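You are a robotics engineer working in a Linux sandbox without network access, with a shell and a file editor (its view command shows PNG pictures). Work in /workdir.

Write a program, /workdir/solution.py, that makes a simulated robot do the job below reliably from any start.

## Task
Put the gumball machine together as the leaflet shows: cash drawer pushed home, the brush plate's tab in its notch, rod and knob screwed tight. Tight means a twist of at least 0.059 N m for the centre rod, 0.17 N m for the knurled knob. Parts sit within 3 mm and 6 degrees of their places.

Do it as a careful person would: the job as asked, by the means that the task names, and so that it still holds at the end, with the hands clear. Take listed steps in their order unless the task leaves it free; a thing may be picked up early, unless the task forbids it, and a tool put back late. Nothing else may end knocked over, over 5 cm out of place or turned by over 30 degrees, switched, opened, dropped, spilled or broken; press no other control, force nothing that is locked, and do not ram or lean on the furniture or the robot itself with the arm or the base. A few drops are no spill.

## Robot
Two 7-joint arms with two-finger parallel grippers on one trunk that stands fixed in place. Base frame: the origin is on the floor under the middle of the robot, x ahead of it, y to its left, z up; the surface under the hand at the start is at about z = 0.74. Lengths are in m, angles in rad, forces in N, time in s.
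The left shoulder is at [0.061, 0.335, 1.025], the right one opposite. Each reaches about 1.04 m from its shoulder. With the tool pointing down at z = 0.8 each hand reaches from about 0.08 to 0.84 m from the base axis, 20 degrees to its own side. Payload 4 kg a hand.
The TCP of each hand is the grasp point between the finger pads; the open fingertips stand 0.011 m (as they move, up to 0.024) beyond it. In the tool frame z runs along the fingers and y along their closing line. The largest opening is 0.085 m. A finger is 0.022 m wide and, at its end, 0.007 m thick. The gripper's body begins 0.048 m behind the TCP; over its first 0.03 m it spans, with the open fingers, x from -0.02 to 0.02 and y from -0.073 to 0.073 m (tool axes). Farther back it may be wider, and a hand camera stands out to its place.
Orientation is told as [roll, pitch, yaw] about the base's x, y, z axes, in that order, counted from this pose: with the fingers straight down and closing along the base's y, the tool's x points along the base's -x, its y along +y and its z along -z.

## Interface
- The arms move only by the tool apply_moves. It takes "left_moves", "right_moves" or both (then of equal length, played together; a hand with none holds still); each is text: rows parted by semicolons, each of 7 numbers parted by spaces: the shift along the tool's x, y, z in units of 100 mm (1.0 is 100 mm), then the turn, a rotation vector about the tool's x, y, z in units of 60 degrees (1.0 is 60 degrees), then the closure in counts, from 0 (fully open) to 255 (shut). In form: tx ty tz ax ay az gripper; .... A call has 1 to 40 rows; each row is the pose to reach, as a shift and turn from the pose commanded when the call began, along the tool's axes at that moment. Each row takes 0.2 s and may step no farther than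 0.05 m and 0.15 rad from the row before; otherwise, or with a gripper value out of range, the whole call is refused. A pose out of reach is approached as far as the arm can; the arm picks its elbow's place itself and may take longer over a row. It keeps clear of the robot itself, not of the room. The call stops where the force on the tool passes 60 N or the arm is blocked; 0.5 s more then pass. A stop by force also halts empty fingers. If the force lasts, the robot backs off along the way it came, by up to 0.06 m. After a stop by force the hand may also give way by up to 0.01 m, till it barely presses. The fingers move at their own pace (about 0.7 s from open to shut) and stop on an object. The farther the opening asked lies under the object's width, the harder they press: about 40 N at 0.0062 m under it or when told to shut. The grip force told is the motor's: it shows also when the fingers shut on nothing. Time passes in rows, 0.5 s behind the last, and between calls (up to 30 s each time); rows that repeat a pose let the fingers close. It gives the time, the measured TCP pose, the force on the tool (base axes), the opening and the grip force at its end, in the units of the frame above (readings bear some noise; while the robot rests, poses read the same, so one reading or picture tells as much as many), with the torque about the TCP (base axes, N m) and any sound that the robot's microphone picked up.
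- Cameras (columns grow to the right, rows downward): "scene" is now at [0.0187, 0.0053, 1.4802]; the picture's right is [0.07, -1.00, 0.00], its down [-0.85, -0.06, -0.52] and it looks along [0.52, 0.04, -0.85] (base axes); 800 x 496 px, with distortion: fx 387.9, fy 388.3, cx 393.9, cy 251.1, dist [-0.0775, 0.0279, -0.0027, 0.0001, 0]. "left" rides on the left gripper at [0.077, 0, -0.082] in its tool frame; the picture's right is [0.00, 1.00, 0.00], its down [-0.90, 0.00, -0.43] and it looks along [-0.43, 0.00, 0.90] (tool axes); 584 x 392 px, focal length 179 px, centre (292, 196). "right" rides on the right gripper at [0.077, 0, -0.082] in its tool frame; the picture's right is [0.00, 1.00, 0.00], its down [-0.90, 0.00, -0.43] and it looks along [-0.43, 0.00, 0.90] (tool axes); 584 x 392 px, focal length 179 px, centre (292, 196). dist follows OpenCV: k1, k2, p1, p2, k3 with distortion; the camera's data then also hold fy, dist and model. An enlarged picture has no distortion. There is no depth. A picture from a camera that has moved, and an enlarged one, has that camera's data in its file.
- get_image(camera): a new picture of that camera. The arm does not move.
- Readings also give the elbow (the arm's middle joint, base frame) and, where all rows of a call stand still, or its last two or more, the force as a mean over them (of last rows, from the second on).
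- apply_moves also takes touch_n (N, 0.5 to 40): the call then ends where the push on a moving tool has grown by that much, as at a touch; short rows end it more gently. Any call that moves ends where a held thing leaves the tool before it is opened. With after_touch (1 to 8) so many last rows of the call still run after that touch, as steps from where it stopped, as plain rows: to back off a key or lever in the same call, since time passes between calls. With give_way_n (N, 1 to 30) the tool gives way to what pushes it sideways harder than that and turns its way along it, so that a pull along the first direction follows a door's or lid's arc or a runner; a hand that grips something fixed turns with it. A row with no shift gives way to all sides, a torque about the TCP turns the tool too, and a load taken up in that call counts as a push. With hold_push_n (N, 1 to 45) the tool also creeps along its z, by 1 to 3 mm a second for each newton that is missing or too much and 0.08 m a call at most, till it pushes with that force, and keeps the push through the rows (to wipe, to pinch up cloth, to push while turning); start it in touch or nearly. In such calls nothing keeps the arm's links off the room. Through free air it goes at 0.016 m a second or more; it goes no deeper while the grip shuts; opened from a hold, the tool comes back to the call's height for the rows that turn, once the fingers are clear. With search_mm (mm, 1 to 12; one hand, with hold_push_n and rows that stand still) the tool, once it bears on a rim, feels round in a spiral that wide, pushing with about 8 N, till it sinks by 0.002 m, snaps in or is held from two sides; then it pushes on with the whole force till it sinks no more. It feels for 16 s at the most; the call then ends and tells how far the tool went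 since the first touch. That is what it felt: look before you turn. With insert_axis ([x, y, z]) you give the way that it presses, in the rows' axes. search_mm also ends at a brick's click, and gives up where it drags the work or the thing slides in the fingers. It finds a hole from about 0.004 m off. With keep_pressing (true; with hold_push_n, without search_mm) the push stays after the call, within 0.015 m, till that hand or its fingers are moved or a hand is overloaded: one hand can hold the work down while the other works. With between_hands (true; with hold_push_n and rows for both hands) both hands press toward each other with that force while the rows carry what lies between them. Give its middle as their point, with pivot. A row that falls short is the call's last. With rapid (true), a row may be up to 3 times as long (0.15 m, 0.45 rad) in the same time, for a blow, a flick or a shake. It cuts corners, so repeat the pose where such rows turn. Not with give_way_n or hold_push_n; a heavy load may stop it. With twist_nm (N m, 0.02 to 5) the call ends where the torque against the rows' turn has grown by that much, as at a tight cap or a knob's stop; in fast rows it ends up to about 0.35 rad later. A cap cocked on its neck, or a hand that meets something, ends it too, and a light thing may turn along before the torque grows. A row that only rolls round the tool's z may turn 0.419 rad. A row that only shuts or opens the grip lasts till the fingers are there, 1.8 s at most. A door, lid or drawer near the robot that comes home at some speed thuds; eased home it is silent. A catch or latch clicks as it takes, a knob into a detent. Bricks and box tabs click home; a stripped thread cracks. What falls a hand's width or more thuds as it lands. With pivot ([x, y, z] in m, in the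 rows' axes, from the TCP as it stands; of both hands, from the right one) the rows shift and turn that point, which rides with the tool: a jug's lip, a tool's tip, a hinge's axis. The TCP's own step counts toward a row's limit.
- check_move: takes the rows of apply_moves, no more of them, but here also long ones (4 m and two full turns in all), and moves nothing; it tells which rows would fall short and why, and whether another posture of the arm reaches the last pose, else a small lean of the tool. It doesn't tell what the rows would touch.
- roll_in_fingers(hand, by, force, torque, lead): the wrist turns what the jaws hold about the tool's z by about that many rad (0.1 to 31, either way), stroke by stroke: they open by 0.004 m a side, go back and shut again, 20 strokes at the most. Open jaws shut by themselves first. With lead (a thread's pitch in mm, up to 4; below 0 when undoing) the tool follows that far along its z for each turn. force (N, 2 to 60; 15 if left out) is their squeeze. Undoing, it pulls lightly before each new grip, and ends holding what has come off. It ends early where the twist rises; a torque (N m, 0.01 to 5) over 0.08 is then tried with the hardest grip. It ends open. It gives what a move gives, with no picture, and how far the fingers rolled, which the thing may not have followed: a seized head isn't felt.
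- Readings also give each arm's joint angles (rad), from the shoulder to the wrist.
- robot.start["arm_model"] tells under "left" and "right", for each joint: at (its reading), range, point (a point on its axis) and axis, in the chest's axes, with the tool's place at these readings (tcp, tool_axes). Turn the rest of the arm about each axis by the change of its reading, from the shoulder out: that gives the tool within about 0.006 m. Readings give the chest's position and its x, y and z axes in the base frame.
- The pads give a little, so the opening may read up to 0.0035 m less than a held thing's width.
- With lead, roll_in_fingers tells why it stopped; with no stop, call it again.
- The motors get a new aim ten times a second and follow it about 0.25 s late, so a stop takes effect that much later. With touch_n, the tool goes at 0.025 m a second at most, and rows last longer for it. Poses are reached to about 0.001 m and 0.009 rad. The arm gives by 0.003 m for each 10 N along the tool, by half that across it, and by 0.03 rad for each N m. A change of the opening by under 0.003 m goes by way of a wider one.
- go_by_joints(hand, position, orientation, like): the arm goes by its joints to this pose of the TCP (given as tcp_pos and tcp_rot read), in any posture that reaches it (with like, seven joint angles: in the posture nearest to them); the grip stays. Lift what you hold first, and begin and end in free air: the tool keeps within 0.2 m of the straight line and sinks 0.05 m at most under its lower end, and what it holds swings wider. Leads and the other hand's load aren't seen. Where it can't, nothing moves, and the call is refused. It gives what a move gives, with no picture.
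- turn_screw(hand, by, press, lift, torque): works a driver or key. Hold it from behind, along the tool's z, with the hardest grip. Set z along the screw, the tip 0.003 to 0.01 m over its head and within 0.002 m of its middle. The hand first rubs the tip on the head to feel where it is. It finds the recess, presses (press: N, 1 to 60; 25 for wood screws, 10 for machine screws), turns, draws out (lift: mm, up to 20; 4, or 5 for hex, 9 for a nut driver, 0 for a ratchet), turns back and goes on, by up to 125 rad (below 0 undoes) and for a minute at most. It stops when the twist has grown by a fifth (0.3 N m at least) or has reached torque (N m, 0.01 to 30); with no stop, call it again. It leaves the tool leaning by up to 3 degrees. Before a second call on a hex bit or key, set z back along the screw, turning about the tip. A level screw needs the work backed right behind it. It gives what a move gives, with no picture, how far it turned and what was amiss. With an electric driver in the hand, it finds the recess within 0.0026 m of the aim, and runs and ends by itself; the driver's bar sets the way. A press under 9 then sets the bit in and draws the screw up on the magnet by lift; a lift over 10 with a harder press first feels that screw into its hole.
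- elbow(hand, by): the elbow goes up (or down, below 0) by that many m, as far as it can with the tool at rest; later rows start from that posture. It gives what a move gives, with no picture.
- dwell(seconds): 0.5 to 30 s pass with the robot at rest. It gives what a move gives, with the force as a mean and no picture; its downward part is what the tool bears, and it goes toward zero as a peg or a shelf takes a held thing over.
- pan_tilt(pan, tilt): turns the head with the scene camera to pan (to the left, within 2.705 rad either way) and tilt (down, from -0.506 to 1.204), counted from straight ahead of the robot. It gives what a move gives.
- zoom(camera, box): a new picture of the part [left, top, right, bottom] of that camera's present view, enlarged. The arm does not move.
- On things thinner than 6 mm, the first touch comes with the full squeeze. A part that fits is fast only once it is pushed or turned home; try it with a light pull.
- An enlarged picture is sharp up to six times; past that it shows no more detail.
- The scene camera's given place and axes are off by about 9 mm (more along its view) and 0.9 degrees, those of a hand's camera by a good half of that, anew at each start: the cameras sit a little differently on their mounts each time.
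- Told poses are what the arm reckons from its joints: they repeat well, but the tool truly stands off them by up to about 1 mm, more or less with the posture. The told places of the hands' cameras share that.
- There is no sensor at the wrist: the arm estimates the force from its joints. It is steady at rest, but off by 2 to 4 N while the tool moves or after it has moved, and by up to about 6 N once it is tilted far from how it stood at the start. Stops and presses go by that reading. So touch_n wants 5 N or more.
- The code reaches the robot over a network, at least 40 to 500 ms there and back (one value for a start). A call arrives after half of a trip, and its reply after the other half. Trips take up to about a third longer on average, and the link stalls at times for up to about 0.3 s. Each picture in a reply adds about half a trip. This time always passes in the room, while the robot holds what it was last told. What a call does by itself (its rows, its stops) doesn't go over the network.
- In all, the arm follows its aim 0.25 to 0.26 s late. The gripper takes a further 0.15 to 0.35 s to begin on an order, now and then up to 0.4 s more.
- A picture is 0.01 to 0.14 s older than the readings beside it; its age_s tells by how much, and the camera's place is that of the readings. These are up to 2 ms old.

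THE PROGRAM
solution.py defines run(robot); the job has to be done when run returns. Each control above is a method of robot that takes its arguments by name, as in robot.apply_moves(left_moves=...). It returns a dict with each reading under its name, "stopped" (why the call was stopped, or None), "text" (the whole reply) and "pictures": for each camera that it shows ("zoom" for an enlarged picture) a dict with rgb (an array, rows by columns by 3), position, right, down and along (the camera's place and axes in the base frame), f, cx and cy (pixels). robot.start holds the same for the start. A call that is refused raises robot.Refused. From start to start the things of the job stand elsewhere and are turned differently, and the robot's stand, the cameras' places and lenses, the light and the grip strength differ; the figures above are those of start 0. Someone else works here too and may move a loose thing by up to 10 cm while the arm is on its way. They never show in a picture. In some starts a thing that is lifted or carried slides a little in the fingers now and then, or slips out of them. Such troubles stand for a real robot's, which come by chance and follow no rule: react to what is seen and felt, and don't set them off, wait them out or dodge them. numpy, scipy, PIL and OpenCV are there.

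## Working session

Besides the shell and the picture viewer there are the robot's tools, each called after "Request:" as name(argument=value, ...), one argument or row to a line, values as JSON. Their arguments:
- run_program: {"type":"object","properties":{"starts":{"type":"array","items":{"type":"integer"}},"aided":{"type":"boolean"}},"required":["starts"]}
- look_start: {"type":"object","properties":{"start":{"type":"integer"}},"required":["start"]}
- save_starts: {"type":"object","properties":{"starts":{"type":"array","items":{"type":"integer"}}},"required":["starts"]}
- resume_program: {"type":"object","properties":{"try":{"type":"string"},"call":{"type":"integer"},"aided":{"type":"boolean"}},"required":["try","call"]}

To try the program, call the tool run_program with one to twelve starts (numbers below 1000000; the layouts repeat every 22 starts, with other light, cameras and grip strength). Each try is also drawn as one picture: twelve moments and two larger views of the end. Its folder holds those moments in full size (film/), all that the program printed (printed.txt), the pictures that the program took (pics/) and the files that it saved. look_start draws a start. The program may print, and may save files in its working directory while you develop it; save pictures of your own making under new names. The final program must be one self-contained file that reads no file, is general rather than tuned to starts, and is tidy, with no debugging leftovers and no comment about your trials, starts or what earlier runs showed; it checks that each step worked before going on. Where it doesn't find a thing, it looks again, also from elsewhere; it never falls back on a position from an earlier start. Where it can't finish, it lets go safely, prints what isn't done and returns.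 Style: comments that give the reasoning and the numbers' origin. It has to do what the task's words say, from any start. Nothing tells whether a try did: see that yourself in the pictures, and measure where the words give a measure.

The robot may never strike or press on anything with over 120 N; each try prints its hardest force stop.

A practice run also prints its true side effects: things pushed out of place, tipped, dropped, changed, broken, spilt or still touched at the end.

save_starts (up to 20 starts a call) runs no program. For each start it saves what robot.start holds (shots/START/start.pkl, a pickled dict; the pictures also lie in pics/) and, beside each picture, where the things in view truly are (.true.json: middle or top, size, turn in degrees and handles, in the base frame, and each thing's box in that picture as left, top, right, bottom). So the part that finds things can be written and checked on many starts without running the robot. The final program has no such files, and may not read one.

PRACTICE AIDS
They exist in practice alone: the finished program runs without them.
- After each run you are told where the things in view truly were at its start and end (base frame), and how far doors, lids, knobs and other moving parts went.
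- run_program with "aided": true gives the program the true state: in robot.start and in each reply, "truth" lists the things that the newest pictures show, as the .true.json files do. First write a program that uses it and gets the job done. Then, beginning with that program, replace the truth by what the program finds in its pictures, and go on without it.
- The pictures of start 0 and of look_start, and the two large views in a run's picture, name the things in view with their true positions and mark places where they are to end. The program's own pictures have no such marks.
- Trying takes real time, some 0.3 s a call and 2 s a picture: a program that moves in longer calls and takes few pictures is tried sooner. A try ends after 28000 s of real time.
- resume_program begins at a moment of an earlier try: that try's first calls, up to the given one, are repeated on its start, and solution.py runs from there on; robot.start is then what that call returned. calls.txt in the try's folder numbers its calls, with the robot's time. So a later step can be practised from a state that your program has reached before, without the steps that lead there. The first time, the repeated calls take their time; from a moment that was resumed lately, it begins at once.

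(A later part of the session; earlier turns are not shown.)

```bash
cd /workdir; ls; wc -l src/*; cat dev/mk.sh; ls runs 2>/dev/null | tail; ls tries 2>/dev/null | tail
```

```text
dev
pics
runs
shots
solution.py
src
start0
   107 src/s1_base.py
   190 src/s2_shapes.py
   224 src/s3_view.py
   159 src/s4_find.py
   221 src/s5_arm.py
   448 src/s6_plan.py
   331 src/s7_scout.py
   435 src/s8_job.py
  2115 total
#!/bin/sh
cd /workdir; cat src/s?_*.py > solution.py; [ "$1" = final ] || cat dev/hook.py $1 >> solution.py; python3 -m pyflakes solution.py 2>/dev/null; python3 -c "import solution"; wc -l solution.py
028_start27
029_start27
030_start28
030_start30
030_start31
030_start33
031_start28
031_start30
031_start31
031_start33
```

```bash
cd /workdir; cat src/s1* src/s2*
```

```text
"""Puts the gumball machine together.

The leaflet's order is drawer, wheel, brush plate, rod, globe, top ring, lid, knob.

Seeing:   every part is a small model of its edges. The scene camera finds the parts roughly.
          The hand cameras, whose mounts are first measured on a part, fit the edges to a few
          tenths of a millimetre: on the table, in the fingers and on the machine.
Planning: for each part a hand, a grip and a way are chosen that are in reach and clear of the
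          other things. Where there is none, the part is first set down at a better place. The
          body is brought nearer if a hand could not work over it.
Mounting: parts go on by touch. Depth and a picture have to agree that a part is home before
          the next one is fetched.
Mishaps:  a part that has been moved, or has slipped out of the fingers, is looked for again. If
          it has tipped over, it is stood up before it is mounted.

Lengths are in m and angles in rad, but for the part models, which are in mm.
"""
from collections import namedtuple
from contextlib import suppress
from copy import copy
from functools import cached_property
from itertools import product

import cv2
import numpy as np
from scipy.optimize import least_squares
from scipy.spatial.transform import Rotation

TABLE = 0.740       # height of the table top
MM = 0.001
UP = np.array([0.0, 0.0, 1.0])
LEVEL = 0.045       # a part that leans less counts as level: under half of the 6 degrees allowed
TIPPED = 0.6        # one that leans more has tipped over
norm = np.linalg.norm


class Setback(Exception):
    """A step has failed, and may be tried again after a new look. lost: a thing whose place is no
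    longer known. dropped: its last frame, if it may have fallen or tipped from there."""

    def __init__(self, text, lost=None, dropped=None):
        super().__init__(text)
        self.lost, self.dropped = lost, dropped


class GiveUp(Exception):
    """The job cannot go on."""


def wrap(angle, period=2 * np.pi):
    return (angle + period / 2) % period - period / 2


def unit(angle):
    """The level direction at this angle (or directions, at these angles)."""
    return np.stack([np.cos(angle), np.sin(angle), np.zeros_like(angle)], axis=-1)


def spin(rotvec):
    return cv2.Rodrigues(np.asarray(rotvec, float))[0]


def frame(origin, axes):
    result = np.eye(4)
    result[:3, :3], result[:3, 3] = axes, origin
    return result


def upright(xy, yaw=0.0, z=TABLE):
    """The frame of a part that stands level. Its origin is the middle of its foot."""
    return frame([xy[0], xy[1], z], spin(UP * yaw))


def moved(pose, change):
    """The frame, shifted by change[:3] and turned about its origin by change[3:] (base axes)."""
    return frame(pose[:3, 3] + change[:3], spin(change[3:]) @ pose[:3, :3])


def turned(pose, point, rotvec):
    """The frame, turned about this point."""
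    return frame(point, spin(rotvec)) @ frame(-point, np.eye(3)) @ pose


def put(pose, points):
    return points @ pose[:3, :3].T + pose[:3, 3]


def yaw_of(pose):
    return np.arctan2(pose[1, 0] - pose[0, 1], pose[0, 0] + pose[1, 1])


def lean_of(pose):
    return np.arccos(np.clip(pose[2, 2], -1, 1))


def lying(pose):
    return TIPPED < lean_of(pose) < np.pi - TIPPED


def apart(a, b):
    """The level distance between two frames."""
    return norm(a[:2, 3] - b[:2, 3])


def corners(x0, x1, y0, y1, z0, z1):
    return np.array(list(product((x0, x1), (y0, y1), (z0, z1))), float)


# ---------------------------------------------------------------- the parts

def arc(radius, z, first=0, last=360, step=3):
    """Points and directions of a level circle or a piece of one."""
    count = max(int(np.radians(last - first) * radius / step), (last - first) // 30, 2)
    angles = np.radians(first + (last - first) * (np.arange(count) + 0.5) / count)
    return np.c_[radius * unit(angles) + z * UP, unit(angles + np.pi / 2)]


def line(*stops, step=3):
    """Points and directions of straight edges from stop to stop."""
    pieces = []
    for a, b in zip(np.array(stops, float), np.array(stops[1:], float)):
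        count = max(2, int(norm(b - a) / step))
        along = (np.arange(count)[:, None] + 1) / (count + 1)
        pieces.append(np.c_[a + (b - a) * along, np.tile((b - a) / norm(b - a), (count, 1))])
    return np.vstack(pieces)


def oblong(x0, x1, y0, y1, z):
    return line((x0, y0, z), (x1, y0, z), (x1, y1, z), (x0, y1, z), (x0, y0, z))


def hexagon(radius, z):
    return line(*(radius * unit(np.radians(30 + 60 * np.arange(7.0))) + z * UP), step=1.5)


class Shape:
    """What a camera can see of a part, in the part's own frame.

    edges:  arcs and lines.
    walls:  (radius, bottom, top) of round walls, whose outline depends on the viewpoint.
    ball:   (radius, middle's height, bottom, top) of a round belly, likewise.
    tubes:  (inner radius, outer radius, bottom, top), and
    blocks: (x0, x1, y0, y1, bottom, top): the solids that hide edges behind them.
    period: the turn after which it looks the same; 0 for any turn.
    flip:   the x about which it looks nearly the same after half a turn, if any.
    colour: its class in View.colours, and patch: (radius, height) of a disc that shows it.
    falls:  the leans in which it may come to lie after a fall, and can be stood up from.
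    faint:  how clearly its edges show, if less than those of the others.
    """

    def __init__(self, edges, walls=(), ball=None, tubes=(), blocks=(), period=0.0,
                 flip=None, colour=None, patch=None, falls=(), faint=1.0):
        self.fixed, self.walls, self.ball = np.vstack(edges), walls, ball
        self.tubes, self.blocks, self.period = tubes, blocks, period
        self.flip, self.colour, self.patch, self.faint = flip, colour, patch, faint
        circle = unit(np.arange(16) * np.pi / 8)
        self.solids = [corners(*block) * MM for block in blocks]
        self.solids += [np.r_[r * circle + low * UP, r * circle + high * UP] * MM
                        for *_, r, low, high in (*tubes, *walls * bool(ball))]
        if ball:
            radius, middle, low, high = ball
            self.solids.append(np.vstack([np.sqrt(radius ** 2 - (z - middle) ** 2) * circle + z * UP
                                          for z in np.linspace(low, high, 10)]) * MM)
        self.hull = np.vstack(self.solids)
        self.height = self.hull[:, 2].max()
        self.radius = norm(self.hull[:, :2], axis=1).max()
        self.middle = self.height / 2 * UP
        self.rests = [self.laid(spin([0, lean, 0])) for lean in (0, *falls)]
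        # For planning, upright columns: middle x and y, half length and width, rounding, top.
        columns = [((x0 + x1) / 2, (y0 + y1) / 2, (x1 - x0) / 2, (y1 - y0) / 2, 0, top)
                   for x0, x1, y0, y1, _, top in blocks]
        columns += [(0, 0, 0, 0, r, top) for *_, r, _, top in (*tubes, *walls)]
        if ball:
            columns += [(0, 0, 0, 0, ball[0] * np.cos(a), ball[1] + ball[0] * np.sin(a + 0.35))
                        for a in (0, 0.35, 0.7)]
        self.columns = np.array(columns) * MM

    def laid(self, axes):
        """The part's frame when it rests with these axes on the ground, its middle over the origin."""
        return frame(-axes @ self.middle * [1, 1, 0] - (self.hull @ axes[2]).min() * UP, axes)

    def ground(self, pose):
        """The level frame under the part's middle, at the height of its lowest point."""
        return upright(put(pose, self.middle), z=put(pose, self.hull)[:, 2].min())

    def strip(self, direction, reach):
        """The shape without the edges that lie farther than this (mm) from its axis, that way."""
        shape = copy(self)
        shape.fixed = self.fixed[abs(self.fixed[:, :3] @ direction) < reach]
        return shape

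    def edges(self, pose, camera):
        """The points and directions (own frame, m) of the edges that the camera's place sees."""
        eye = (camera - pose[:3, 3]) @ pose[:3, :3] / MM
        found = [self.fixed]
        for radius, low, high in self.walls:
            if norm(eye[:2]) > radius:
                for side in (-1, 1):
                    foot = radius * unit(np.arctan2(eye[1], eye[0])
                                         + side * np.arccos(radius / norm(eye[:2])))
                    found.append(line(foot + low * UP, foot + high * UP))
        if self.ball:
            radius, middle, low, high = self.ball
            sight = eye - middle * UP
            share = radius / norm(sight)
            axes = np.linalg.svd(sight[None])[2][[1, 2, 0]]
            ring = arc(radius * np.sqrt(1 - share ** 2), 0)
            ring = np.c_[ring[:, :3] @ axes + sight * share ** 2 + middle * UP, ring[:, 3:] @ axes]
            found.append(ring[(ring[:, 2] > low) & (ring[:, 2] < high)])
        found = np.vstack(found)
        rays = eye - found[:, :3]
        rays /= norm(rays, axis=1, keepdims=True)
        x, y, z = (found[:, None, :3] + rays[:, None] * np.geomspace(1.5, 130, 40)[:, None]).T
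        r = np.hypot(x, y)
        skin = 0.4      # so that an edge isn't hidden by the solid that it belongs to
        hidden = np.zeros(x.shape, bool)
        for inner, outer, low, high in self.tubes:
            hidden |= ((r > inner + skin * (inner > 0)) & (r < outer - skin)
                       & (z > low) & (z < high - skin))
        for x0, x1, y0, y1, low, high in self.blocks:
            hidden |= ((x > x0 + skin) & (x < x1 - skin) & (y > y0 + skin) & (y < y1 - skin)
                       & (z > low) & (z < high - skin))
        # An edge seen nearly end on is short in the picture, so its points are thinned out.
        crowded = np.arange(len(found)) * 0.618 % 1 > 1.5 * norm(np.cross(rays, found[:, 3:]), axis=1)
        found = found[~hidden.any(axis=0) & ~crowded]
        return found[:, :3] * MM, found[:, 3:]


# All sizes are measured in hand-camera pictures. Chrome sides mirror the table, so chrome parts
# are known mainly by their top edges.
SHAPES = dict(
    # The body's x points out of the drawer's slot, its -y to the notch and the coin handle.
    body=Shape([arc(48, 100.7), arc(42.6, 98.9),                                # chrome rim
                arc(37.3, 93.7, -80, 260),                                      # ledge, with the notch
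                oblong(-49.5, 49.5, -49.5, 49.5, 77.3), oblong(-57.2, 57.2, -57.2, 57.2, 11),
                line((49.5, -26.5, 13), (49.5, -26.5, 36), (49.5, 26.5, 36), (49.5, 26.5, 13)),   # slot
                line((-28.7, -52.8, 34), (28.7, -52.8, 34), (28.7, -52.8, 75.7),
                     (-28.7, -52.8, 75.7), (-28.7, -52.8, 34)),                 # coin plate
                oblong(-18.6, 18.6, -69.5, -62, 57.5)],                         # coin handle
               tubes=[(37.3, 48, 77, 94), (42.7, 48, 94, 100)],
               blocks=[(-57.5, 57.5, -57.5, 57.5, 0, 11), (-49.5, 49.5, -49.5, 49.5, 0, 77),
                       (-18.6, 18.6, -69.5, -62, 47, 57)],
               period=2 * np.pi, colour='red', patch=(55, 45)),
    # The drawer's x points to its handle.
    drawer=Shape([line((25.8, -24.7, 21.6), (-50, -24.7, 21.6)), line((25.8, 24.7, 21.6), (-50, 24.7, 21.6)),
                  line((-52, -22.7, 20), (-52, 22.7, 20)),
                  line((25.8, -22.1, 21.6), (-48, -22.1, 21.6), (-48, 22.1, 21.6), (25.8, 22.1, 21.6)),
                  line((25.8, -24.7, 0), (-52, -24.7, 0), (-52, 24.7, 0), (25.8, 24.7, 0)),
                  oblong(25.8, 28.3, -27.8, 27.8, 24.9),
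                  line((28.3, -27.8, 24.9), (28.3, -27.8, 0), (28.3, 27.8, 0), (28.3, 27.8, 24.9)),
                  line((28.3, -6, 20.4), (51, -6, 20.4), (51, 6, 20.4), (28.3, 6, 20.4))],
                 blocks=[(-52, 25.8, -24.7, 24.7, 0, 21), (25.8, 28.3, -27.8, 27.8, 0, 24.9),
                         (28.3, 52, -6, 6, 4, 20)],
                 period=2 * np.pi, flip=-12, colour='black', patch=(27, 12)),
    wheel=Shape([arc(36.55, 11), arc(36.55, 0), arc(12, 25.5), arc(7.4, 25.5)],
                tubes=[(0, 36.5, 0, 11), (7.4, 12, 11, 25.5)], colour='white', patch=(35, 11)),
    # The plate's -y points to its tab.
    plate=Shape([arc(36.4, 3, -80, 260), arc(32.2, 3, -18, 198), arc(16.5, 14.1), arc(12.4, 14.1),
                 line((-5.3, -36, 3), (-5.3, -42, 3), (5.3, -42, 3), (5.3, -36, 3)),
                 line((17, -6.1, 3), (30, -10.8, 3)), line((-17, -6.1, 3), (-30, -10.8, 3))],
                tubes=[(32.3, 36.4, 0, 3), (12.4, 16.5, 0, 14)],
                period=2 * np.pi, colour='pale', patch=(35, 3)),
    rod=Shape([arc(2, 135, step=0.6), hexagon(6.85, 106), hexagon(6.85, 0),
               *(line(6.85 * unit(a), 6.85 * unit(a) + 106 * UP, step=4) for a in np.radians(30 + 60 * np.arange(6)))],
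              walls=[(3, 107, 134)], tubes=[(0, 6.1, 0, 106), (0, 3, 106, 135)],
              period=np.pi / 3, colour='other', patch=(30, 115), falls=[np.pi / 2], faint=0.8),
    block=Shape([oblong(-35, 35, -30, 30, 11.7), oblong(-35, 35, -30, 30, 0)],
                blocks=[(-35, 35, -30, 30, 0, 11.7)], period=np.pi, colour='wood', patch=(32, 12)),
    # A globe that has tipped over rests on its belly and the rim of its neck.
    globe=Shape([arc(26.1, 111.5), arc(23, 113), arc(39, 0.3)],
                walls=[(41.5, 0, 8), (26.1, 100, 113)], ball=(57.7, 47.8, 8, 98),
                colour='glass', patch=(52, 48), falls=[2.16], faint=0.8),
    ring=Shape([arc(29.8, 13), arc(29.8, 0), arc(21.9, 13), arc(12, 13), arc(8.1, 13)],
               walls=[(29.8, 0, 13)], tubes=[(22, 29.8, 0, 13)], colour='black', patch=(29, 10)),
    lid=Shape([arc(33.9, 5.9), arc(33.9, 0), arc(11, 26), arc(3.6, 26)],
              tubes=[(0, 34, 0, 6), (0, 29, 6, 11), (0, 21, 11, 15), (0, 11, 15, 26)],
              colour='red', patch=(33, 8)),
    knob=Shape([arc(12.28, 4.1), arc(12.28, 14.1), arc(10.45, 16.9), arc(8, 0), arc(3.15, 0, step=1)],
               walls=[(12.28, 4.1, 14.1)], tubes=[(0, 8, 0, 4.6), (0, 12.3, 4.1, 14.1), (0, 10.5, 13.6, 17.3)],
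               colour='pale', patch=(11, 16), falls=[np.pi / 2, np.pi]))
# What still shows of a part once it is in the machine.
MOUNTED = dict(
    SHAPES,
    drawer=Shape([oblong(25.8, 28.3, -27.8, 27.8, 24.9),
                  line((28.3, -27.8, 24.9), (28.3, -27.8, 0), (28.3, 27.8, 0), (28.3, 27.8, 24.9)),
                  line((28.3, -6, 20.4), (51, -6, 20.4), (51, 6, 20.4), (28.3, 6, 20.4))],
                 blocks=[(25.8, 28.3, -27.8, 27.8, 0, 24.9), (28.3, 52, -6, 6, 4, 20)], period=2 * np.pi),
    wheel=Shape([arc(36.55, 11), arc(12, 25.5), arc(7.4, 25.5)],
                tubes=[(7.4, 12, 11, 25.5), (37.3, 48, 0, 16), (42.7, 48, 16, 22)]),
    rod=Shape([arc(2, 135, step=1), hexagon(6.85, 106)], walls=[(3, 107, 134)],
              tubes=[(0, 6.1, 0, 106), (0, 3, 106, 135)], period=np.pi / 3, faint=0.7))
# The top of the body's coin handle, and the air on both sides of it.
HANDLE, FLANKS = (Shape([line((x0, y, 57.5), (x1, y, 57.5)) for x0, x1 in spans for y in (-64, -66, -68)],
                        tubes=SHAPES['body'].tubes, blocks=SHAPES['body'].blocks[:2])
                  for spans in ([(-17, 17)], [(-34, -22), (22, 34)]))
PEG = 0.012     # the rod stands this high on its block
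```

```bash
cd /workdir; cat src/s3* src/s4*
```

```text
# ---------------------------------------------------------------- pictures

def ramp(value, low, high):
    return np.clip((value - low) / (high - low), 0, 1)


def camera_of(picture):
    return frame(picture['position'], np.array([picture['right'], picture['down'], picture['along']]).T)


def zoom_box(picture, camera, points):
    """The part of a camera's whole picture that shows these points, at most six times enlarged."""
    size = np.array(picture['rgb'].shape[1::-1])
    local = put(np.linalg.inv(camera), points)
    pixels = local[:, :2] / np.maximum(local[:, 2:], 0.02) * picture['f'] + [picture['cx'], picture['cy']]
    low, high = np.clip([pixels.min(axis=0), pixels.max(axis=0)], 0, size)
    extent = size * np.clip(((high - low) / size).max(), 1 / 6, 1)
    corner = np.clip((low + high - extent) / 2, 0, size - extent)
    return [int(value) for value in (*corner, *(corner + extent))]


class View:
    """A picture without distortion. mount corrects the told frame of its camera: a shift and a
    turn, both in the camera's axes."""

    def __init__(self, picture, told, mount):
        self.rgb, self.told, self.focal = picture['rgb'], told, picture['f']
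        self.centre = np.array([picture['cx'], picture['cy']]) - 0.5
        self.size = np.array(self.rgb.shape[1::-1])
        # blind: what is never of account in this view, such as the fingers. hidden: what isn't now.
        self.hidden = self.blind = np.zeros(self.rgb.shape[:2], np.uint8)
        self.fields = {}
        self.remount(mount)

    def remount(self, mount):
        camera = self.told @ frame(mount[:3], spin(mount[3:]))
        self.eye, self.axes = camera[:3, 3], camera[:3, :3]

    def pixels(self, points):
        local = (points - self.eye) @ self.axes
        return local[..., :2] / np.maximum(local[..., 2:], 0.005) * self.focal + self.centre

    def scale(self, pose, points):
        """Pixels for each metre, at these points of a part."""
        middle = put(pose, points.sum(axis=0) / max(len(points), 1))
        return self.focal / max((middle - self.eye) @ self.axes[:, 2], 0.04)

    def inside(self, pixels):
        return ((pixels > 2) & (pixels < self.size - 3)).all(axis=-1)

    def sample(self, image, pixels):
        """The image's values at these pixels; 0 outside it."""
        u, v = np.moveaxis(np.rint(np.clip(pixels, 0, self.size - 1)).astype(int), -1, 0)
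        return image[v, u] * self.inside(pixels)

    def outline(self, pose, solids, margin=2):
        """A mask of what these convex solids cover."""
        mask = np.zeros_like(self.hidden)
        for solid in solids:
            hull = cv2.convexHull(np.clip(self.pixels(put(pose, solid)), -2e4, 2e4).astype(np.int32))
            cv2.fillConvexPoly(mask, hull, 1)
        return cv2.dilate(mask, np.ones((2 * margin + 1,) * 2, np.uint8))

    def cover(self, things, margin=2):
        """A mask of what these things (name: frame) cover."""
        mask = np.zeros_like(self.hidden)
        for name, pose in things.items():
            mask |= self.outline(pose, SHAPES[name].solids, margin)
        return mask

    def hide(self, things):
        """From now on, these things (name: frame) are left out of account."""
        self.hidden = self.blind | self.cover(things)

    def focus(self, pose, things):
        """Hides what stands before this frame. The globe can be seen through."""
        eye = upright(self.eye)
        self.hide({name: other for name, other in things.items()
                   if name != 'globe' and apart(other, pose) > 0.03 and apart(other, eye) < apart(pose, eye)})

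    @cached_property
    def channels(self):
        """Light and two hues. Logarithms make contrasts independent of the light. Red counts
        double: glass and chrome differ from the green table by little else."""
        red, green, blue = np.log(self.rgb.astype(np.float32) + 16).transpose(2, 0, 1)
        return np.dstack([(red + green + blue) / 3, 2 * (red - green), blue - green])

    @cached_property
    def colours(self):
        """How much each pixel belongs to each class of colour, from 0 to 1. All is taken against
        the table's own colour, which takes out the light and the camera's cast."""
        smooth = cv2.GaussianBlur(self.channels, (0, 0), 1.2)
        greenness = -smooth[..., 1] / 2 - smooth[..., 2]
        table = np.median(smooth[greenness > 0.7 * np.percentile(greenness, 97)], axis=0)
        light, red, blue = (smooth - table).transpose(2, 0, 1)
        red = red / 2
        other = ramp(np.hypot(red, blue), 0.06, 0.14)
        pale = other * ramp(-red, -0.75, -0.6) * ramp(blue, -0.1, 0.0)
        return dict(other=other, pale=pale, glass=ramp(red + blue, 0.03, 0.12),
                    red=ramp(red, 0.8, 1.0),
                    wood=ramp(red, 0.4, 0.5) * ramp(-blue, 0.0, 0.1) * ramp(-red, -1.1, -0.9),
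                    black=pale * ramp(-light, 0.3, 0.6),
                    white=pale * ramp(light, 0.05, 0.25))

    def field(self, blur):
        """The edges at this scale, as complex numbers: the size tells how clear an edge is (0 to
        1), the phase is twice its normal's angle, so it doesn't matter which side is lighter."""
        blur = 2 ** (round(2 * np.log2(max(blur, 1))) / 2)
        if blur not in self.fields:
            smooth = cv2.GaussianBlur(self.channels, (0, 0), blur)
            gx, gy = (cv2.Sobel(smooth, -1, i, 1 - i, scale=blur / 8) for i in (1, 0))
            xx, yy, xy = (gx * gx).sum(axis=2), (gy * gy).sum(axis=2), (gx * gy).sum(axis=2)
            peak = cv2.dilate(xx + yy, np.ones((2 * int(blur) + 1,) * 2, np.uint8))
            grain = 3 * np.median((xx + yy)[::4, ::4]) + 0.012 ** 2
            self.fields[blur] = (xx - yy + 2j * xy) / (peak + grain)
        return self.fields[blur]

    def project(self, shape, pose):
        """The shape's visible edge points (own frame), their pixels and the edges' normals."""
        points, directions = shape.edges(pose, self.eye)
        pixels = self.pixels(put(pose, points))
        along = self.pixels(put(pose, points + 1e-4 * directions)) - pixels
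        normals = along[:, ::-1] * [1, -1] / (norm(along, axis=1, keepdims=True) + 1e-9)
        return points, pixels, normals

    def search(self, shape, poses, shifts, step):
        """The best of these frames with any of these shifts, which lie a step apart."""
        best, field = (-np.inf, poses[0]), None
        for pose in poses:
            points, _, normals = self.project(shape, pose)
            if field is None:
                field = self.field(0.7 * step * self.scale(pose, points))
            pixels = self.pixels(put(pose, points) + shifts[:, None])
            clear = (self.sample(field, pixels) * (normals @ [1, -1j]) ** 2).real
            score = ((clear - 0.2) * self.sample(1 - self.hidden, pixels)).sum(axis=1)
            if score.max() > best[0]:
                best = (score.max(), moved(pose, np.r_[shifts[score.argmax()], 0, 0, 0]))
        return best[1]

    def clearness(self, shape, pose):
        """For each edge point of the shape: how clear its edge is, and whether it is in sight."""
        points, pixels, normals = self.project(shape, pose)
        shown = self.sample(1 - self.hidden, pixels)
        field = self.field(0.5 * MM * self.scale(pose, points))
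        return (self.sample(field, pixels) * (normals @ [1, -1j]) ** 2).real * shown, shown

    def match(self, shape, pose):
        """How clearly the picture shows the shape's edges there, and what share of them it could
        show; both from 0 to 1."""
        clear, shown = self.clearness(shape, pose)
        return clear.sum() / max(shown.sum(), 12) / shape.faint, shown.sum() / max(len(shown), 1)

    def evidence(self, shape, pose):
        """An edge that shows speaks for the frame, one that should and doesn't against it."""
        clear, shown = self.clearness(shape, pose)
        return (clear - 0.25 * shown).sum()

    def bareness(self, shape, pose, others):
        """The share of bare table in a band round the shape, where no other things cover it."""
        inner, outer = (self.outline(pose, shape.solids, round(width * self.scale(pose, shape.hull)))
                        for width in (0.003, 0.009))
        band = outer > (inner | self.blind | self.cover(others, 6))
        return 1 - self.colours['other'][band].sum() / max(band.sum(), 1)

    def best(self, shape, poses):
        return max(poses, key=lambda pose: self.evidence(shape, pose))

    def snap(self, shape, pose, reach):
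        """For the shape's edge points, the clearest edges within reach: points, pixels, normals."""
        points, pixels, normals = self.project(shape, pose)
        keep = self.sample(1 - self.hidden, pixels) > 0
        points, pixels, normals = points[keep], pixels[keep], normals[keep]
        if not len(points):
            return points, pixels, normals
        reach = max(reach * self.scale(pose, points), 1.5)
        across = np.arange(-np.ceil(reach) - 1.5, np.ceil(reach) + 1.6, 0.5)
        profile = 0
        for along in (-3, -1.5, 0, 1.5, 3):
            grid = ((pixels + along * normals[:, ::-1] * [1, -1])[:, None]
                    + across[:, None] * normals[:, None]).astype(np.float32)
            profile = profile + cv2.remap(self.channels, grid[..., 0], grid[..., 1], cv2.INTER_LINEAR,
                                          borderMode=cv2.BORDER_REPLICATE) / 5
        slope = norm(profile[:, 4:] + profile[:, 3:-1] - profile[:, 1:-3] - profile[:, :-4], axis=2)
        across = across[2:-2]
        left, middle, right = slope[:, :-2], slope[:, 1:-1], slope[:, 2:]
        peaks = np.sqrt(middle) * ((middle >= left) & (middle > right) & (middle > 0.03))
        peaks *= np.exp(-(across[1:-1] / reach) ** 2)
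        pick = np.arange(len(points)), peaks.argmax(axis=1)
        bend = np.minimum(left[pick] - 2 * middle[pick] + right[pick], -1e-6)
        offset = across[1:-1][pick[1]] + 0.25 * (left[pick] - right[pick]) / bend
        keep = peaks[pick] > 0
        return points[keep], (pixels + offset[:, None] * normals)[keep], normals[keep]

    def misses(self, pose, snapped):
        """By how many mm the shape's edges miss the snapped ones."""
        points, pixels, normals = snapped
        miss = ((self.pixels(put(pose, points)) - pixels) * normals).sum(axis=1)
        return miss / (self.scale(pose, points) * MM)

    def fit(self, shape, pose, freedom, reaches=(2.5, 1.5, 0.8, 0.6)):
        """The frame that lays the shape's edges on the picture's. freedom: the directions, as rows
        of shift and turn, in which it may change."""
        # Unknowns of like size: 1 is a mm, or a turn that moves the part's rim by about that.
        freedom = np.asarray(freedom, float) * [MM, MM, MM, 0.02, 0.02, 0.02]
        for reach in reaches:
            snapped = self.snap(shape, pose, reach * MM)
            if len(snapped[0]) < 8:
                break
            change = solve(lambda x: self.misses(moved(pose, x @ freedom), snapped),
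                           len(freedom), reach / 3)
            pose = moved(pose, change @ freedom)
        return pose


def solve(misses, count, tolerance):
    """Least squares from zero, with little weight on misses far over the tolerance. A weak pull
    toward zero keeps unknowns at rest that the picture doesn't tell."""
    return least_squares(lambda x: np.r_[misses(x), 0.03 * x], np.zeros(count), loss='cauchy',
                         f_scale=tolerance, xtol=1e-4, ftol=1e-5, max_nfev=30).x


SLIDE, TURN, LIFT, LEAN = np.eye(6)[[0, 1]], np.eye(6)[[5]], np.eye(6)[[2]], np.eye(6)[[3, 4]]


# ---------------------------------------------------------------- finding things

CELL = 0.004
CELLS = np.stack(np.meshgrid(np.arange(0.1, 1.3, CELL), np.arange(-0.9, 0.9, CELL), [TABLE],
                             indexing='ij'), axis=-1)[:, :, 0]


def lookup(chart, points):
    """The values that a chart over CELLS has under these points."""
    index = np.rint((points[..., :2] - CELLS[0, 0, :2]) / CELL).astype(int)
    index = np.clip(index, 0, np.array(chart.shape) - 1)
    return chart[index[..., 0], index[..., 1]]


def disc(radius):
    size = 2 * round(radius / CELL) + 1
    return cv2.getStructuringElement(cv2.MORPH_ELLIPSE, (size, size))


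def largest(mask):
    """The largest connected piece of a mask."""
    labels = cv2.connectedComponents(mask.astype(np.uint8))[1]
    return labels == 1 + np.bincount(labels[labels > 0] - 1, minlength=1).argmax()


def depth_in(mask):
    """How far each cell lies inside the mask; below 0 outside."""
    inner, outer = (cv2.distanceTransform(m.astype(np.uint8), cv2.DIST_L2, 5) for m in (mask, ~mask))
    return (inner - outer) * CELL


class Table:
    """Charts of the table, from a picture of the scene camera.

    top:  how far a cell lies inside the free table top.
    room: how far it is from anything tall. Whatever ends the view of the green top (leaflet,
          cartons, wall) counts as tall, and so does all that is behind it.
    backdrop: the top with its notches closed, for a part not yet found may have cut those.
    """

    def __init__(self, view, parts):
        pixels = view.pixels(CELLS)
        green = view.sample(view.colours['other'] < 0.5, pixels).astype(np.uint8)
        green = largest(cv2.morphologyEx(green, cv2.MORPH_OPEN, disc(0.008)))
        if not green.any():
            raise GiveUp('the table is not in sight')
        hull = cv2.fillConvexPoly(np.zeros(green.shape, np.uint8),
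                                  cv2.convexHull(cv2.findNonZero(green.astype(np.uint8))), 1) > 0
        offset = (CELLS - view.eye)[..., :2]
        distance = norm(offset, axis=2)
        ray = np.rint((np.arctan2(offset[..., 1], offset[..., 0]) + np.pi) / 0.012).astype(int)
        far = np.full(ray.max() + 1, distance[green].min() + 0.1)
        np.maximum.at(far, ray[green], distance[green])
        # Where a part ends the view, the table goes on as far as on both sides of it.
        cut = view.sample(view.cover(parts, 6) > 0, pixels) & (abs(distance - far[ray]) < 0.01)
        clear = np.setdiff1d(np.arange(len(far)), ray[cut])
        for i in np.unique(ray[cut]):
            after = np.searchsorted(clear, i)
            far[i] = max(far[i], far[clear[max(after - 1, 0):after + 1]].min())
        low = distance <= far[ray]
        for name, pose in parts.items():
            low |= norm((CELLS - pose[:3, 3])[..., :2], axis=2) < SHAPES[name].radius
        self.top, self.room = depth_in(hull & low), depth_in(low)
        self.backdrop = cv2.morphologyEx((self.top > 0.006).astype(np.uint8), cv2.MORPH_CLOSE, disc(0.1))


def steps(span, step):
    return np.arange(-round(span / step), round(span / step) + 1) * step


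def settle_on(view, shape, pose, span, turn=0.1, lift=0.0):
    """The frame of a part that is known to within span, turn and lift. Its lean stays."""
    period, radius = shape.period, shape.radius
    if lying(pose):
        period, radius = 2 * np.pi, max(radius, shape.height / 2)
    fine = min(1.5 * MM, radius / 8)
    for step in sorted({max(min(span / 6, radius / 4), fine), fine}, reverse=True):
        poses = [turned(pose, put(pose, shape.middle), t * UP) for t in steps(min(period / 2, turn), step / radius)]
        shifts = np.array(list(product(steps(span, step), steps(span, step), steps(lift, 0.004))))
        pose = view.search(shape, poses, shifts, step)
        span, turn = 1.4 * step, 1.4 * step / radius
    return view.fit(shape, pose, np.r_[SLIDE, TURN[:period > 0], LIFT[:lift > 0]])


def loosened(view, shape, pose):
    """The frame with any height and lean, if the picture speaks for that: the part may rest on
    something, or be caught on its way down."""
    middle = put(pose, shape.middle)
    leans = [np.zeros(3), *(lean * unit(way) for lean in steps(0.4, 0.1)[5:] for way in np.arange(12) * np.pi / 6)]
    ray = (view.eye - middle) / (view.eye - middle)[2]
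    shifts = np.array([[x, y, 0] + z * ray for x, y, z in
                       product(steps(0.003, 0.0015), steps(0.003, 0.0015), steps(0.008, 0.004) + 0.004)])
    starts = (pose, view.search(shape, [turned(pose, middle, lean) for lean in leans], shifts, 0.0015))
    # A round part's turn about its own axis doesn't show, and is left alone.
    freedom = np.r_[SLIDE, LIFT, np.c_[np.zeros((3, 3)), pose[:3, :3].T][:3 if shape.period else 2]]
    free = view.best(shape, (view.fit(shape, start, freedom) for start in starts))
    differs = free[:3, 2] @ pose[:3, 2] < np.cos(LEVEL) or put(free, shape.middle)[2] - middle[2] > 0.002
    sunk = shape.ground(free)[2, 3] < TABLE - 0.002
    better = view.evidence(shape, free) > 1.1 * max(view.evidence(shape, pose), 0) + 2
    return free if differs and better and not sunk else pose


def locate(view, shape, guess, span, lift=0.0):
    """The frame of a part whose turn is unknown."""
    pose = settle_on(view, shape, guess, span, np.inf)
    poses = [pose]
    if shape.flip:
        poses.append(pose @ upright((2 * shape.flip * MM, 0), np.pi, 0))
    if lying(pose):     # a coarse search tells neither where its ends are nor which is which
        shifts = steps(shape.height / 4, MM)[:, None] * pose[:3, 2] * [1, 1, 0]
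        poses = [view.search(shape, [turned(pose, put(pose, shape.middle), turn * UP)], shifts, MM)
                 for turn in (0, np.pi)]
    if len(poses) > 1 or lift:
        poses = [settle_on(view, shape, pose, 0.005, lift=lift) for pose in poses]
    return view.best(shape, poses)


def turned_to_fit(view, shape, pose):
    """The frame with its turn searched anew: a small thing like the plate's tab only counts once
    the place is exact."""
    turns = steps(shape.period / 2, 1.5 * MM / shape.radius)
    pose = view.search(shape, [pose @ upright((0, 0), turn, 0) for turn in turns], np.zeros((1, 3)), 1.5 * MM)
    return view.fit(shape, pose, np.r_[SLIDE, TURN])


def front_of(view, body):
    """The body's frame with its four sides told apart, or None if the view doesn't tell. Seen from
    above, the chrome coin handle stands out before the table, which shows on both its flanks."""
    chrome = view.colours['other'] * (1 - view.colours['red'])
    sides, signs = [body @ upright((0, 0), i * np.pi / 2, 0) for i in range(4)], np.full(4, np.nan)
    for i, side in enumerate(sides):
        handle, flanks = (view.project(shape, side)[1] for shape in (HANDLE, FLANKS))
        if view.sample(1 - view.blind, handle).sum() > 10:
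            signs[i] = view.sample(chrome, handle).mean() - view.sample(chrome, flanks).sum() / max(len(flanks), 5)
    likely, possible = np.flatnonzero(signs > 0.55), np.flatnonzero(~(signs < 0.2))
    return next((sides[found[0]] for found in (likely, possible) if len(found) == 1), None)


def candidates(view, name, table, rest):
    """Frames where the picture may show this part resting so, with their matches. Patches of the
    part's colour and size are proposed, and the edges decide."""
    shape = SHAPES[name]
    radius, height = np.array(shape.patch) * MM
    height = put(rest, height * UP)[2]
    raised = CELLS + height * UP
    behind = view.eye + (raised - view.eye) * (view.eye[2] - TABLE) / (view.eye[2] - TABLE - height)
    colour = view.sample(view.colours[shape.colour] * (1 - view.hidden), view.pixels(raised))
    colour = (colour * lookup(table.backdrop, behind)).astype(np.float32)
    inner, outer = (cv2.filter2D(colour, -1, disc(r) / disc(r).sum()) for r in (radius, 1.6 * radius))
    score = cv2.GaussianBlur(inner - 0.6 * outer, (0, 0), 1)
    peaks = np.argwhere((score == cv2.dilate(score, disc(0.7 * radius)))
                        & (score > max(0.3 * score.max(), 0.05)))
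    found = []
    for i, j in sorted(peaks, key=lambda at: -score[at[0], at[1]])[:3 if shape.period else 7]:
        span = 0.036 if name == 'rod' else max(0.5 * shape.radius, 0.01)
        pose = locate(view, shape, upright(CELLS[i, j]) @ rest, span)
        found.append((view.match(shape, pose)[0], pose))
    return found
```

```bash
cd /workdir; cat src/s5*
```

```text
# ---------------------------------------------------------------- the arms
# A hand's pose is (x, y, z, heading, tilt, cant). With no tilt and cant the fingers point down,
# and the heading is the way from the TCP to the hand's camera. A tilt swings the fingers toward
# the camera's side, a cant sideways. Changing the heading alone keeps a held part level.

UPPER_ARM, FOREARM, HAND = 0.4208, 0.3143, 0.3095   # from the arm's model
STRETCH = 0.718                                     # shoulder to wrist; the straight arm has 0.735


def tool_frame(pose):
    c, s = np.cos(pose[3]), np.sin(pose[3])
    return frame(pose[:3], np.array([[c, s, 0], [s, -c, 0], [0, 0, -1]]) @ spin([pose[5], pose[4], 0]))


def pose_of(tool, heading):
    """The pose of this tool frame, with its heading within half a turn of the given one."""
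    heading += wrap(np.arctan2(tool[1, 0] + tool[0, 1], tool[0, 0] - tool[1, 1]) - heading)
    level = tool_frame([0, 0, 0, heading, 0, 0])
    cant, tilt, _ = Rotation.from_matrix(level[:3, :3].T @ tool[:3, :3]).as_rotvec()
    return np.r_[tool[:3, 3], heading, tilt, cant]


def shifted(pose, shift):
    return np.r_[pose[:3] + shift, pose[3:]]


def backed(pose, distance):
    """The pose, drawn back along the fingers."""
    return shifted(pose, -distance * tool_frame(pose)[:3, 2])


def look_pose(point, heading, tilt, height):
    """The pose, this high over the point, whose camera has the point clear of the fingers:
    0.27 rad from their direction."""
    camera = 0.077 * np.array([np.cos(tilt), np.sin(tilt)]) + 0.082 * np.array([-np.sin(tilt), np.cos(tilt)])
    ahead = camera[0] + (height + camera[1]) * np.tan(tilt - 0.27)
    return np.r_[point - ahead * unit(heading) + height * UP, heading, tilt, 0]


def between(a, b, step, turn):
    """Even steps from pose a to pose b, without a."""
    count = max(1, int(np.ceil(max(norm((b - a)[:3]) / step, norm((b - a)[3:]) / turn))))
    return [a + (b - a) * (i + 1) / count for i in range(count)]


def fingertip(opening):
    """How far the fingertips stand beyond the TCP. They swing on links 57 mm long."""
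    return np.sqrt(0.05715 ** 2 - (opening / 2 - 0.0055) ** 2) - 0.0324


def finger_solids(opening):
    """What of the hand its camera sees: pads, fingers, links and palm, in the tool's frame."""
    half, tip = opening / 2 / MM, fingertip(opening) / MM
    right = [corners(-12, 12, half - 1.2, half + 8, tip - 38, tip + 0.5),
             corners(-14, 14, half + 5, half + 19, tip - 60, tip - 17),
             np.r_[corners(-20, 20, half - 1, half + 32, tip - 44, tip - 42), corners(-20, 20, 5, 75, -62, -58)]]
    return [solid * MM for solid in (*right, *(solid * [1, -1, 1] for solid in right),
                                     corners(-38, 38, -40, 40, -85, -48))]


def hand_lumps(opening):
    """The hand as lumps (x, y, z, level radius, half height) in the tool's frame."""
    half, tip = opening / 2 / MM, fingertip(opening) / MM
    right = [(6, half + 4, tip - 6, 7), (-6, half + 4, tip - 6, 7), (0, half + 8, tip - 28, 13),
             (0, half + 14, tip - 55, 20), (0, 53, -58, 21), (0, 22, -68, 21), (52, 22, -150, 26)]
    middle = [(0, 0, -116, 39), (0, 0, -170, 48), (0, 0, -240, 50),     # palm and wrist
              (90, 0, -94, 20), (62, 0, -95, 16), (-38, 0, -98, 18)]    # camera, bracket, plug
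    lumps = np.array(right + [(x, -y, z, r) for x, y, z, r in right] + middle) * MM
    return lumps[:, [0, 1, 2, 3, 3]]


class Arm:
    """One arm, its hand and the hand's camera."""

    def __init__(self, robot, side):
        self.robot, self.side = robot, side
        self.sign = 1 if side == 'left' else -1
        self.shoulder = np.array([0.061, 0.335 * self.sign, 1.025])
        # High, and out of the scene camera's view and the other arm's way.
        self.parking = np.array([0.67, 0.32 * self.sign, 1.24, 0, 0.7, 0])
        self.read(robot.start)
        self.pose = self.real       # as commanded
        self.closure = 0
        self.whole_picture = robot.start['pictures'][side]
        self.camera = np.linalg.inv(self.tool) @ camera_of(self.whole_picture)
        self.mount = np.zeros(6)
        self.calibrated = False
        self.load = None            # the name of the part in the fingers,
        self.held = None            # and its frame in the tool's
        self.exit = []              # the poses that lead out of a tight place

    def read(self, reply):
        turn = Rotation.from_euler('xyz', reply[self.side + '_tcp_rot']).as_matrix()
        self.tool = frame(reply[self.side + '_tcp_pos'], turn @ np.diag([-1.0, 1, -1]))
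        self.opening = reply[self.side + '_opening']
        # The last joint is mid-range when the camera is on the far side, so it tells the winding.
        self.real = pose_of(self.tool, self.azimuth(self.tool[:3, 3])
                            - self.sign * reply[self.side + '_joint angles'][6])

    def azimuth(self, point):
        return np.arctan2(point[1] - self.shoulder[1], point[0] - self.shoulder[0])

    def pose_for(self, part, held):
        """The pose that brings a part, held so, to this frame."""
        return pose_of(part @ np.linalg.inv(held), self.azimuth(part[:3, 3]))

    def wrist(self, pose):
        """The wrist as seen from the shoulder, and the least and greatest level distance that it
        can have at its height. Nearer in, the upper arm would stand upright and flip over."""
        wrist = backed(pose, HAND)[:3] - self.shoulder
        least = UPPER_ARM * np.sin(0.2) + np.sqrt(max(
            FOREARM ** 2 - (UPPER_ARM * np.cos(0.2) - wrist[2]) ** 2, 0.2 ** 2))
        return wrist, least, np.sqrt(max(STRETCH ** 2 - wrist[2] ** 2, least ** 2))

    def reaches(self, pose):
        """Whether the arm takes this pose with some way left in every joint."""
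        wrist, least, most = self.wrist(pose)
        azimuth = np.arctan2(wrist[1], wrist[0])
        if not least - MM <= norm(wrist[:2]) <= most + MM or abs(pose[3] - azimuth) > 2.55:
            return False
        slope = np.arctan2(wrist[2], norm(wrist[:2])) - np.arccos(
            (FOREARM ** 2 + wrist @ wrist - UPPER_ARM ** 2) / (2 * FOREARM * norm(wrist)))
        forearm = np.cos(slope) * unit(azimuth) + np.sin(slope) * UP
        return 0.3 < np.arccos(np.clip(forearm @ tool_frame(pose)[:3, 2], -1, 1)) < 1.95

    def in_reach(self, pose):
        """The pose, shifted toward the shoulder or away from it as far as the reach demands."""
        wrist, least, most = self.wrist(pose)
        distance = norm(wrist[:2])
        return shifted(pose, wrist * [1, 1, 0] * (np.clip(distance, least, most) / distance - 1))

    def play(self, poses, **options):
        """One row for each pose. Returns why the arm stopped short, or None."""
        while poses:
            # A call has 40 rows at most, and its turns stay under half a turn to be unambiguous.
            count = next((i for i, pose in enumerate(poses[:40]) if abs(pose[3] - self.pose[3]) > 2.8), 40)
            batch, poses = poses[:count], poses[count:]
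            back = np.linalg.inv(tool_frame(self.pose))
            rows = []
            for pose in batch:
                change = back @ tool_frame(pose)
                row = np.r_[change[:3, 3] * 10, Rotation.from_matrix(change[:3, :3]).as_rotvec() * 3 / np.pi]
                rows.append(' '.join(f'{value:.5f}' for value in row) + f' {self.closure}')
            reply = self.robot.apply_moves(**{self.side + '_moves': ';'.join(rows)}, **options)
            self.read(reply)
            stopped, off = reply['stopped'], self.real - batch[-1]
            # After a stop or a push, the commanded pose has followed the hand.
            self.pose = self.real if stopped or 'hold_push_n' in options else batch[-1]
            # The body's weight bends the arm by 15 mm; more than that is a fault.
            if 'hold_push_n' not in options and (norm(off[:3]) > 0.02 or norm(off[3:]) > 0.08):
                stopped = stopped or 'it fell short'
            if self.load and 'left the tool' in (stopped or ''):
                self.read(self.robot.dwell(seconds=1))      # the fingers close on what is left
            if self.load and self.opening < GRIPS[self.load].width / 3:
                name, self.load = self.load, None
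                raise Setback(f'the {name} has slipped out of the fingers', name, self.tool @ self.held)
            if stopped:
                return stopped
        return None

    def move(self, *goals, speed=0.15, touch=0):
        """Goes straight from goal to goal. With touch (N), returns whether it met something."""
        poses = [self.pose]
        for goal in goals:
            poses += between(poses[-1], goal, speed * 0.2, 0.13)
        stopped = self.play(poses[1:], **({'touch_n': touch} if touch else {}))
        if stopped and not touch:
            raise Setback(f'the {self.side} arm was stopped: {stopped}')
        return bool(stopped)

    def leave(self):
        """Backs out of a tight place."""
        way, self.exit = self.exit, []
        self.move(*way, speed=0.08)

    def press(self, poses, force, **options):
        """Plays these poses while it pushes straight down."""
        down = [round(float(value), 4) for value in -self.tool[2, :3]]
        self.play(poses, hold_push_n=force, insert_axis=down, **options)

    def set_fingers(self, opening):
        """A count of closure is 0.335 mm."""
        self.closure = int(np.clip(round((0.0853 - opening) / 0.000335), 0, 255))
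        self.play([self.pose])

    def release(self, opening):
        self.load = None
        self.set_fingers(opening)

    def roll(self, angle, torque):
        """Screws with the fingers. Returns how far they turned, and whether the twist was reached."""
        self.load = None
        reply = self.robot.roll_in_fingers(hand=self.side, by=angle, force=15, torque=torque,
                                           lead=float(np.copysign(PITCH / MM, angle)))
        self.read(reply)
        self.pose = self.real
        self.closure = int(np.clip(round((0.0853 - self.opening) / 0.000335), 0, 255))
        return reply['fingers rolled'], 'twist' in (reply['stopped'] or '')

    def view(self, points):
        """An enlarged picture of these points. The camera's frame is taken from the hand's at
        rest, so that what is measured in it goes with the poses that the hand is sent to."""
        self.read(self.robot.dwell(seconds=0.5))
        told = self.tool @ self.camera
        box = zoom_box(self.whole_picture, told @ frame(self.mount[:3], spin(self.mount[3:])), points)
        view = View(self.robot.zoom(camera=self.side, box=box)['pictures']['zoom'], told, self.mount)
        view.hidden = view.blind = view.outline(self.tool, finger_solids(self.opening))
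        return view

    def shadow(self, view, tool):
        """A mask of what the held part hides in a view, with the tool at this frame."""
        return view.outline(tool @ self.held, SHAPES[self.load].solids if self.load != 'globe' else [])

    def would_see(self, pose, shape, place):
        """The share of a shape's edges that would show past fingers and load from this pose."""
        tool = tool_frame(pose)
        view = View(self.whole_picture, tool @ self.camera, self.mount)
        view.hidden = view.outline(tool, finger_solids(self.opening)) | self.shadow(view, tool)
        return view.sample(1 - view.hidden, view.project(shape, place)[1]).mean()
```

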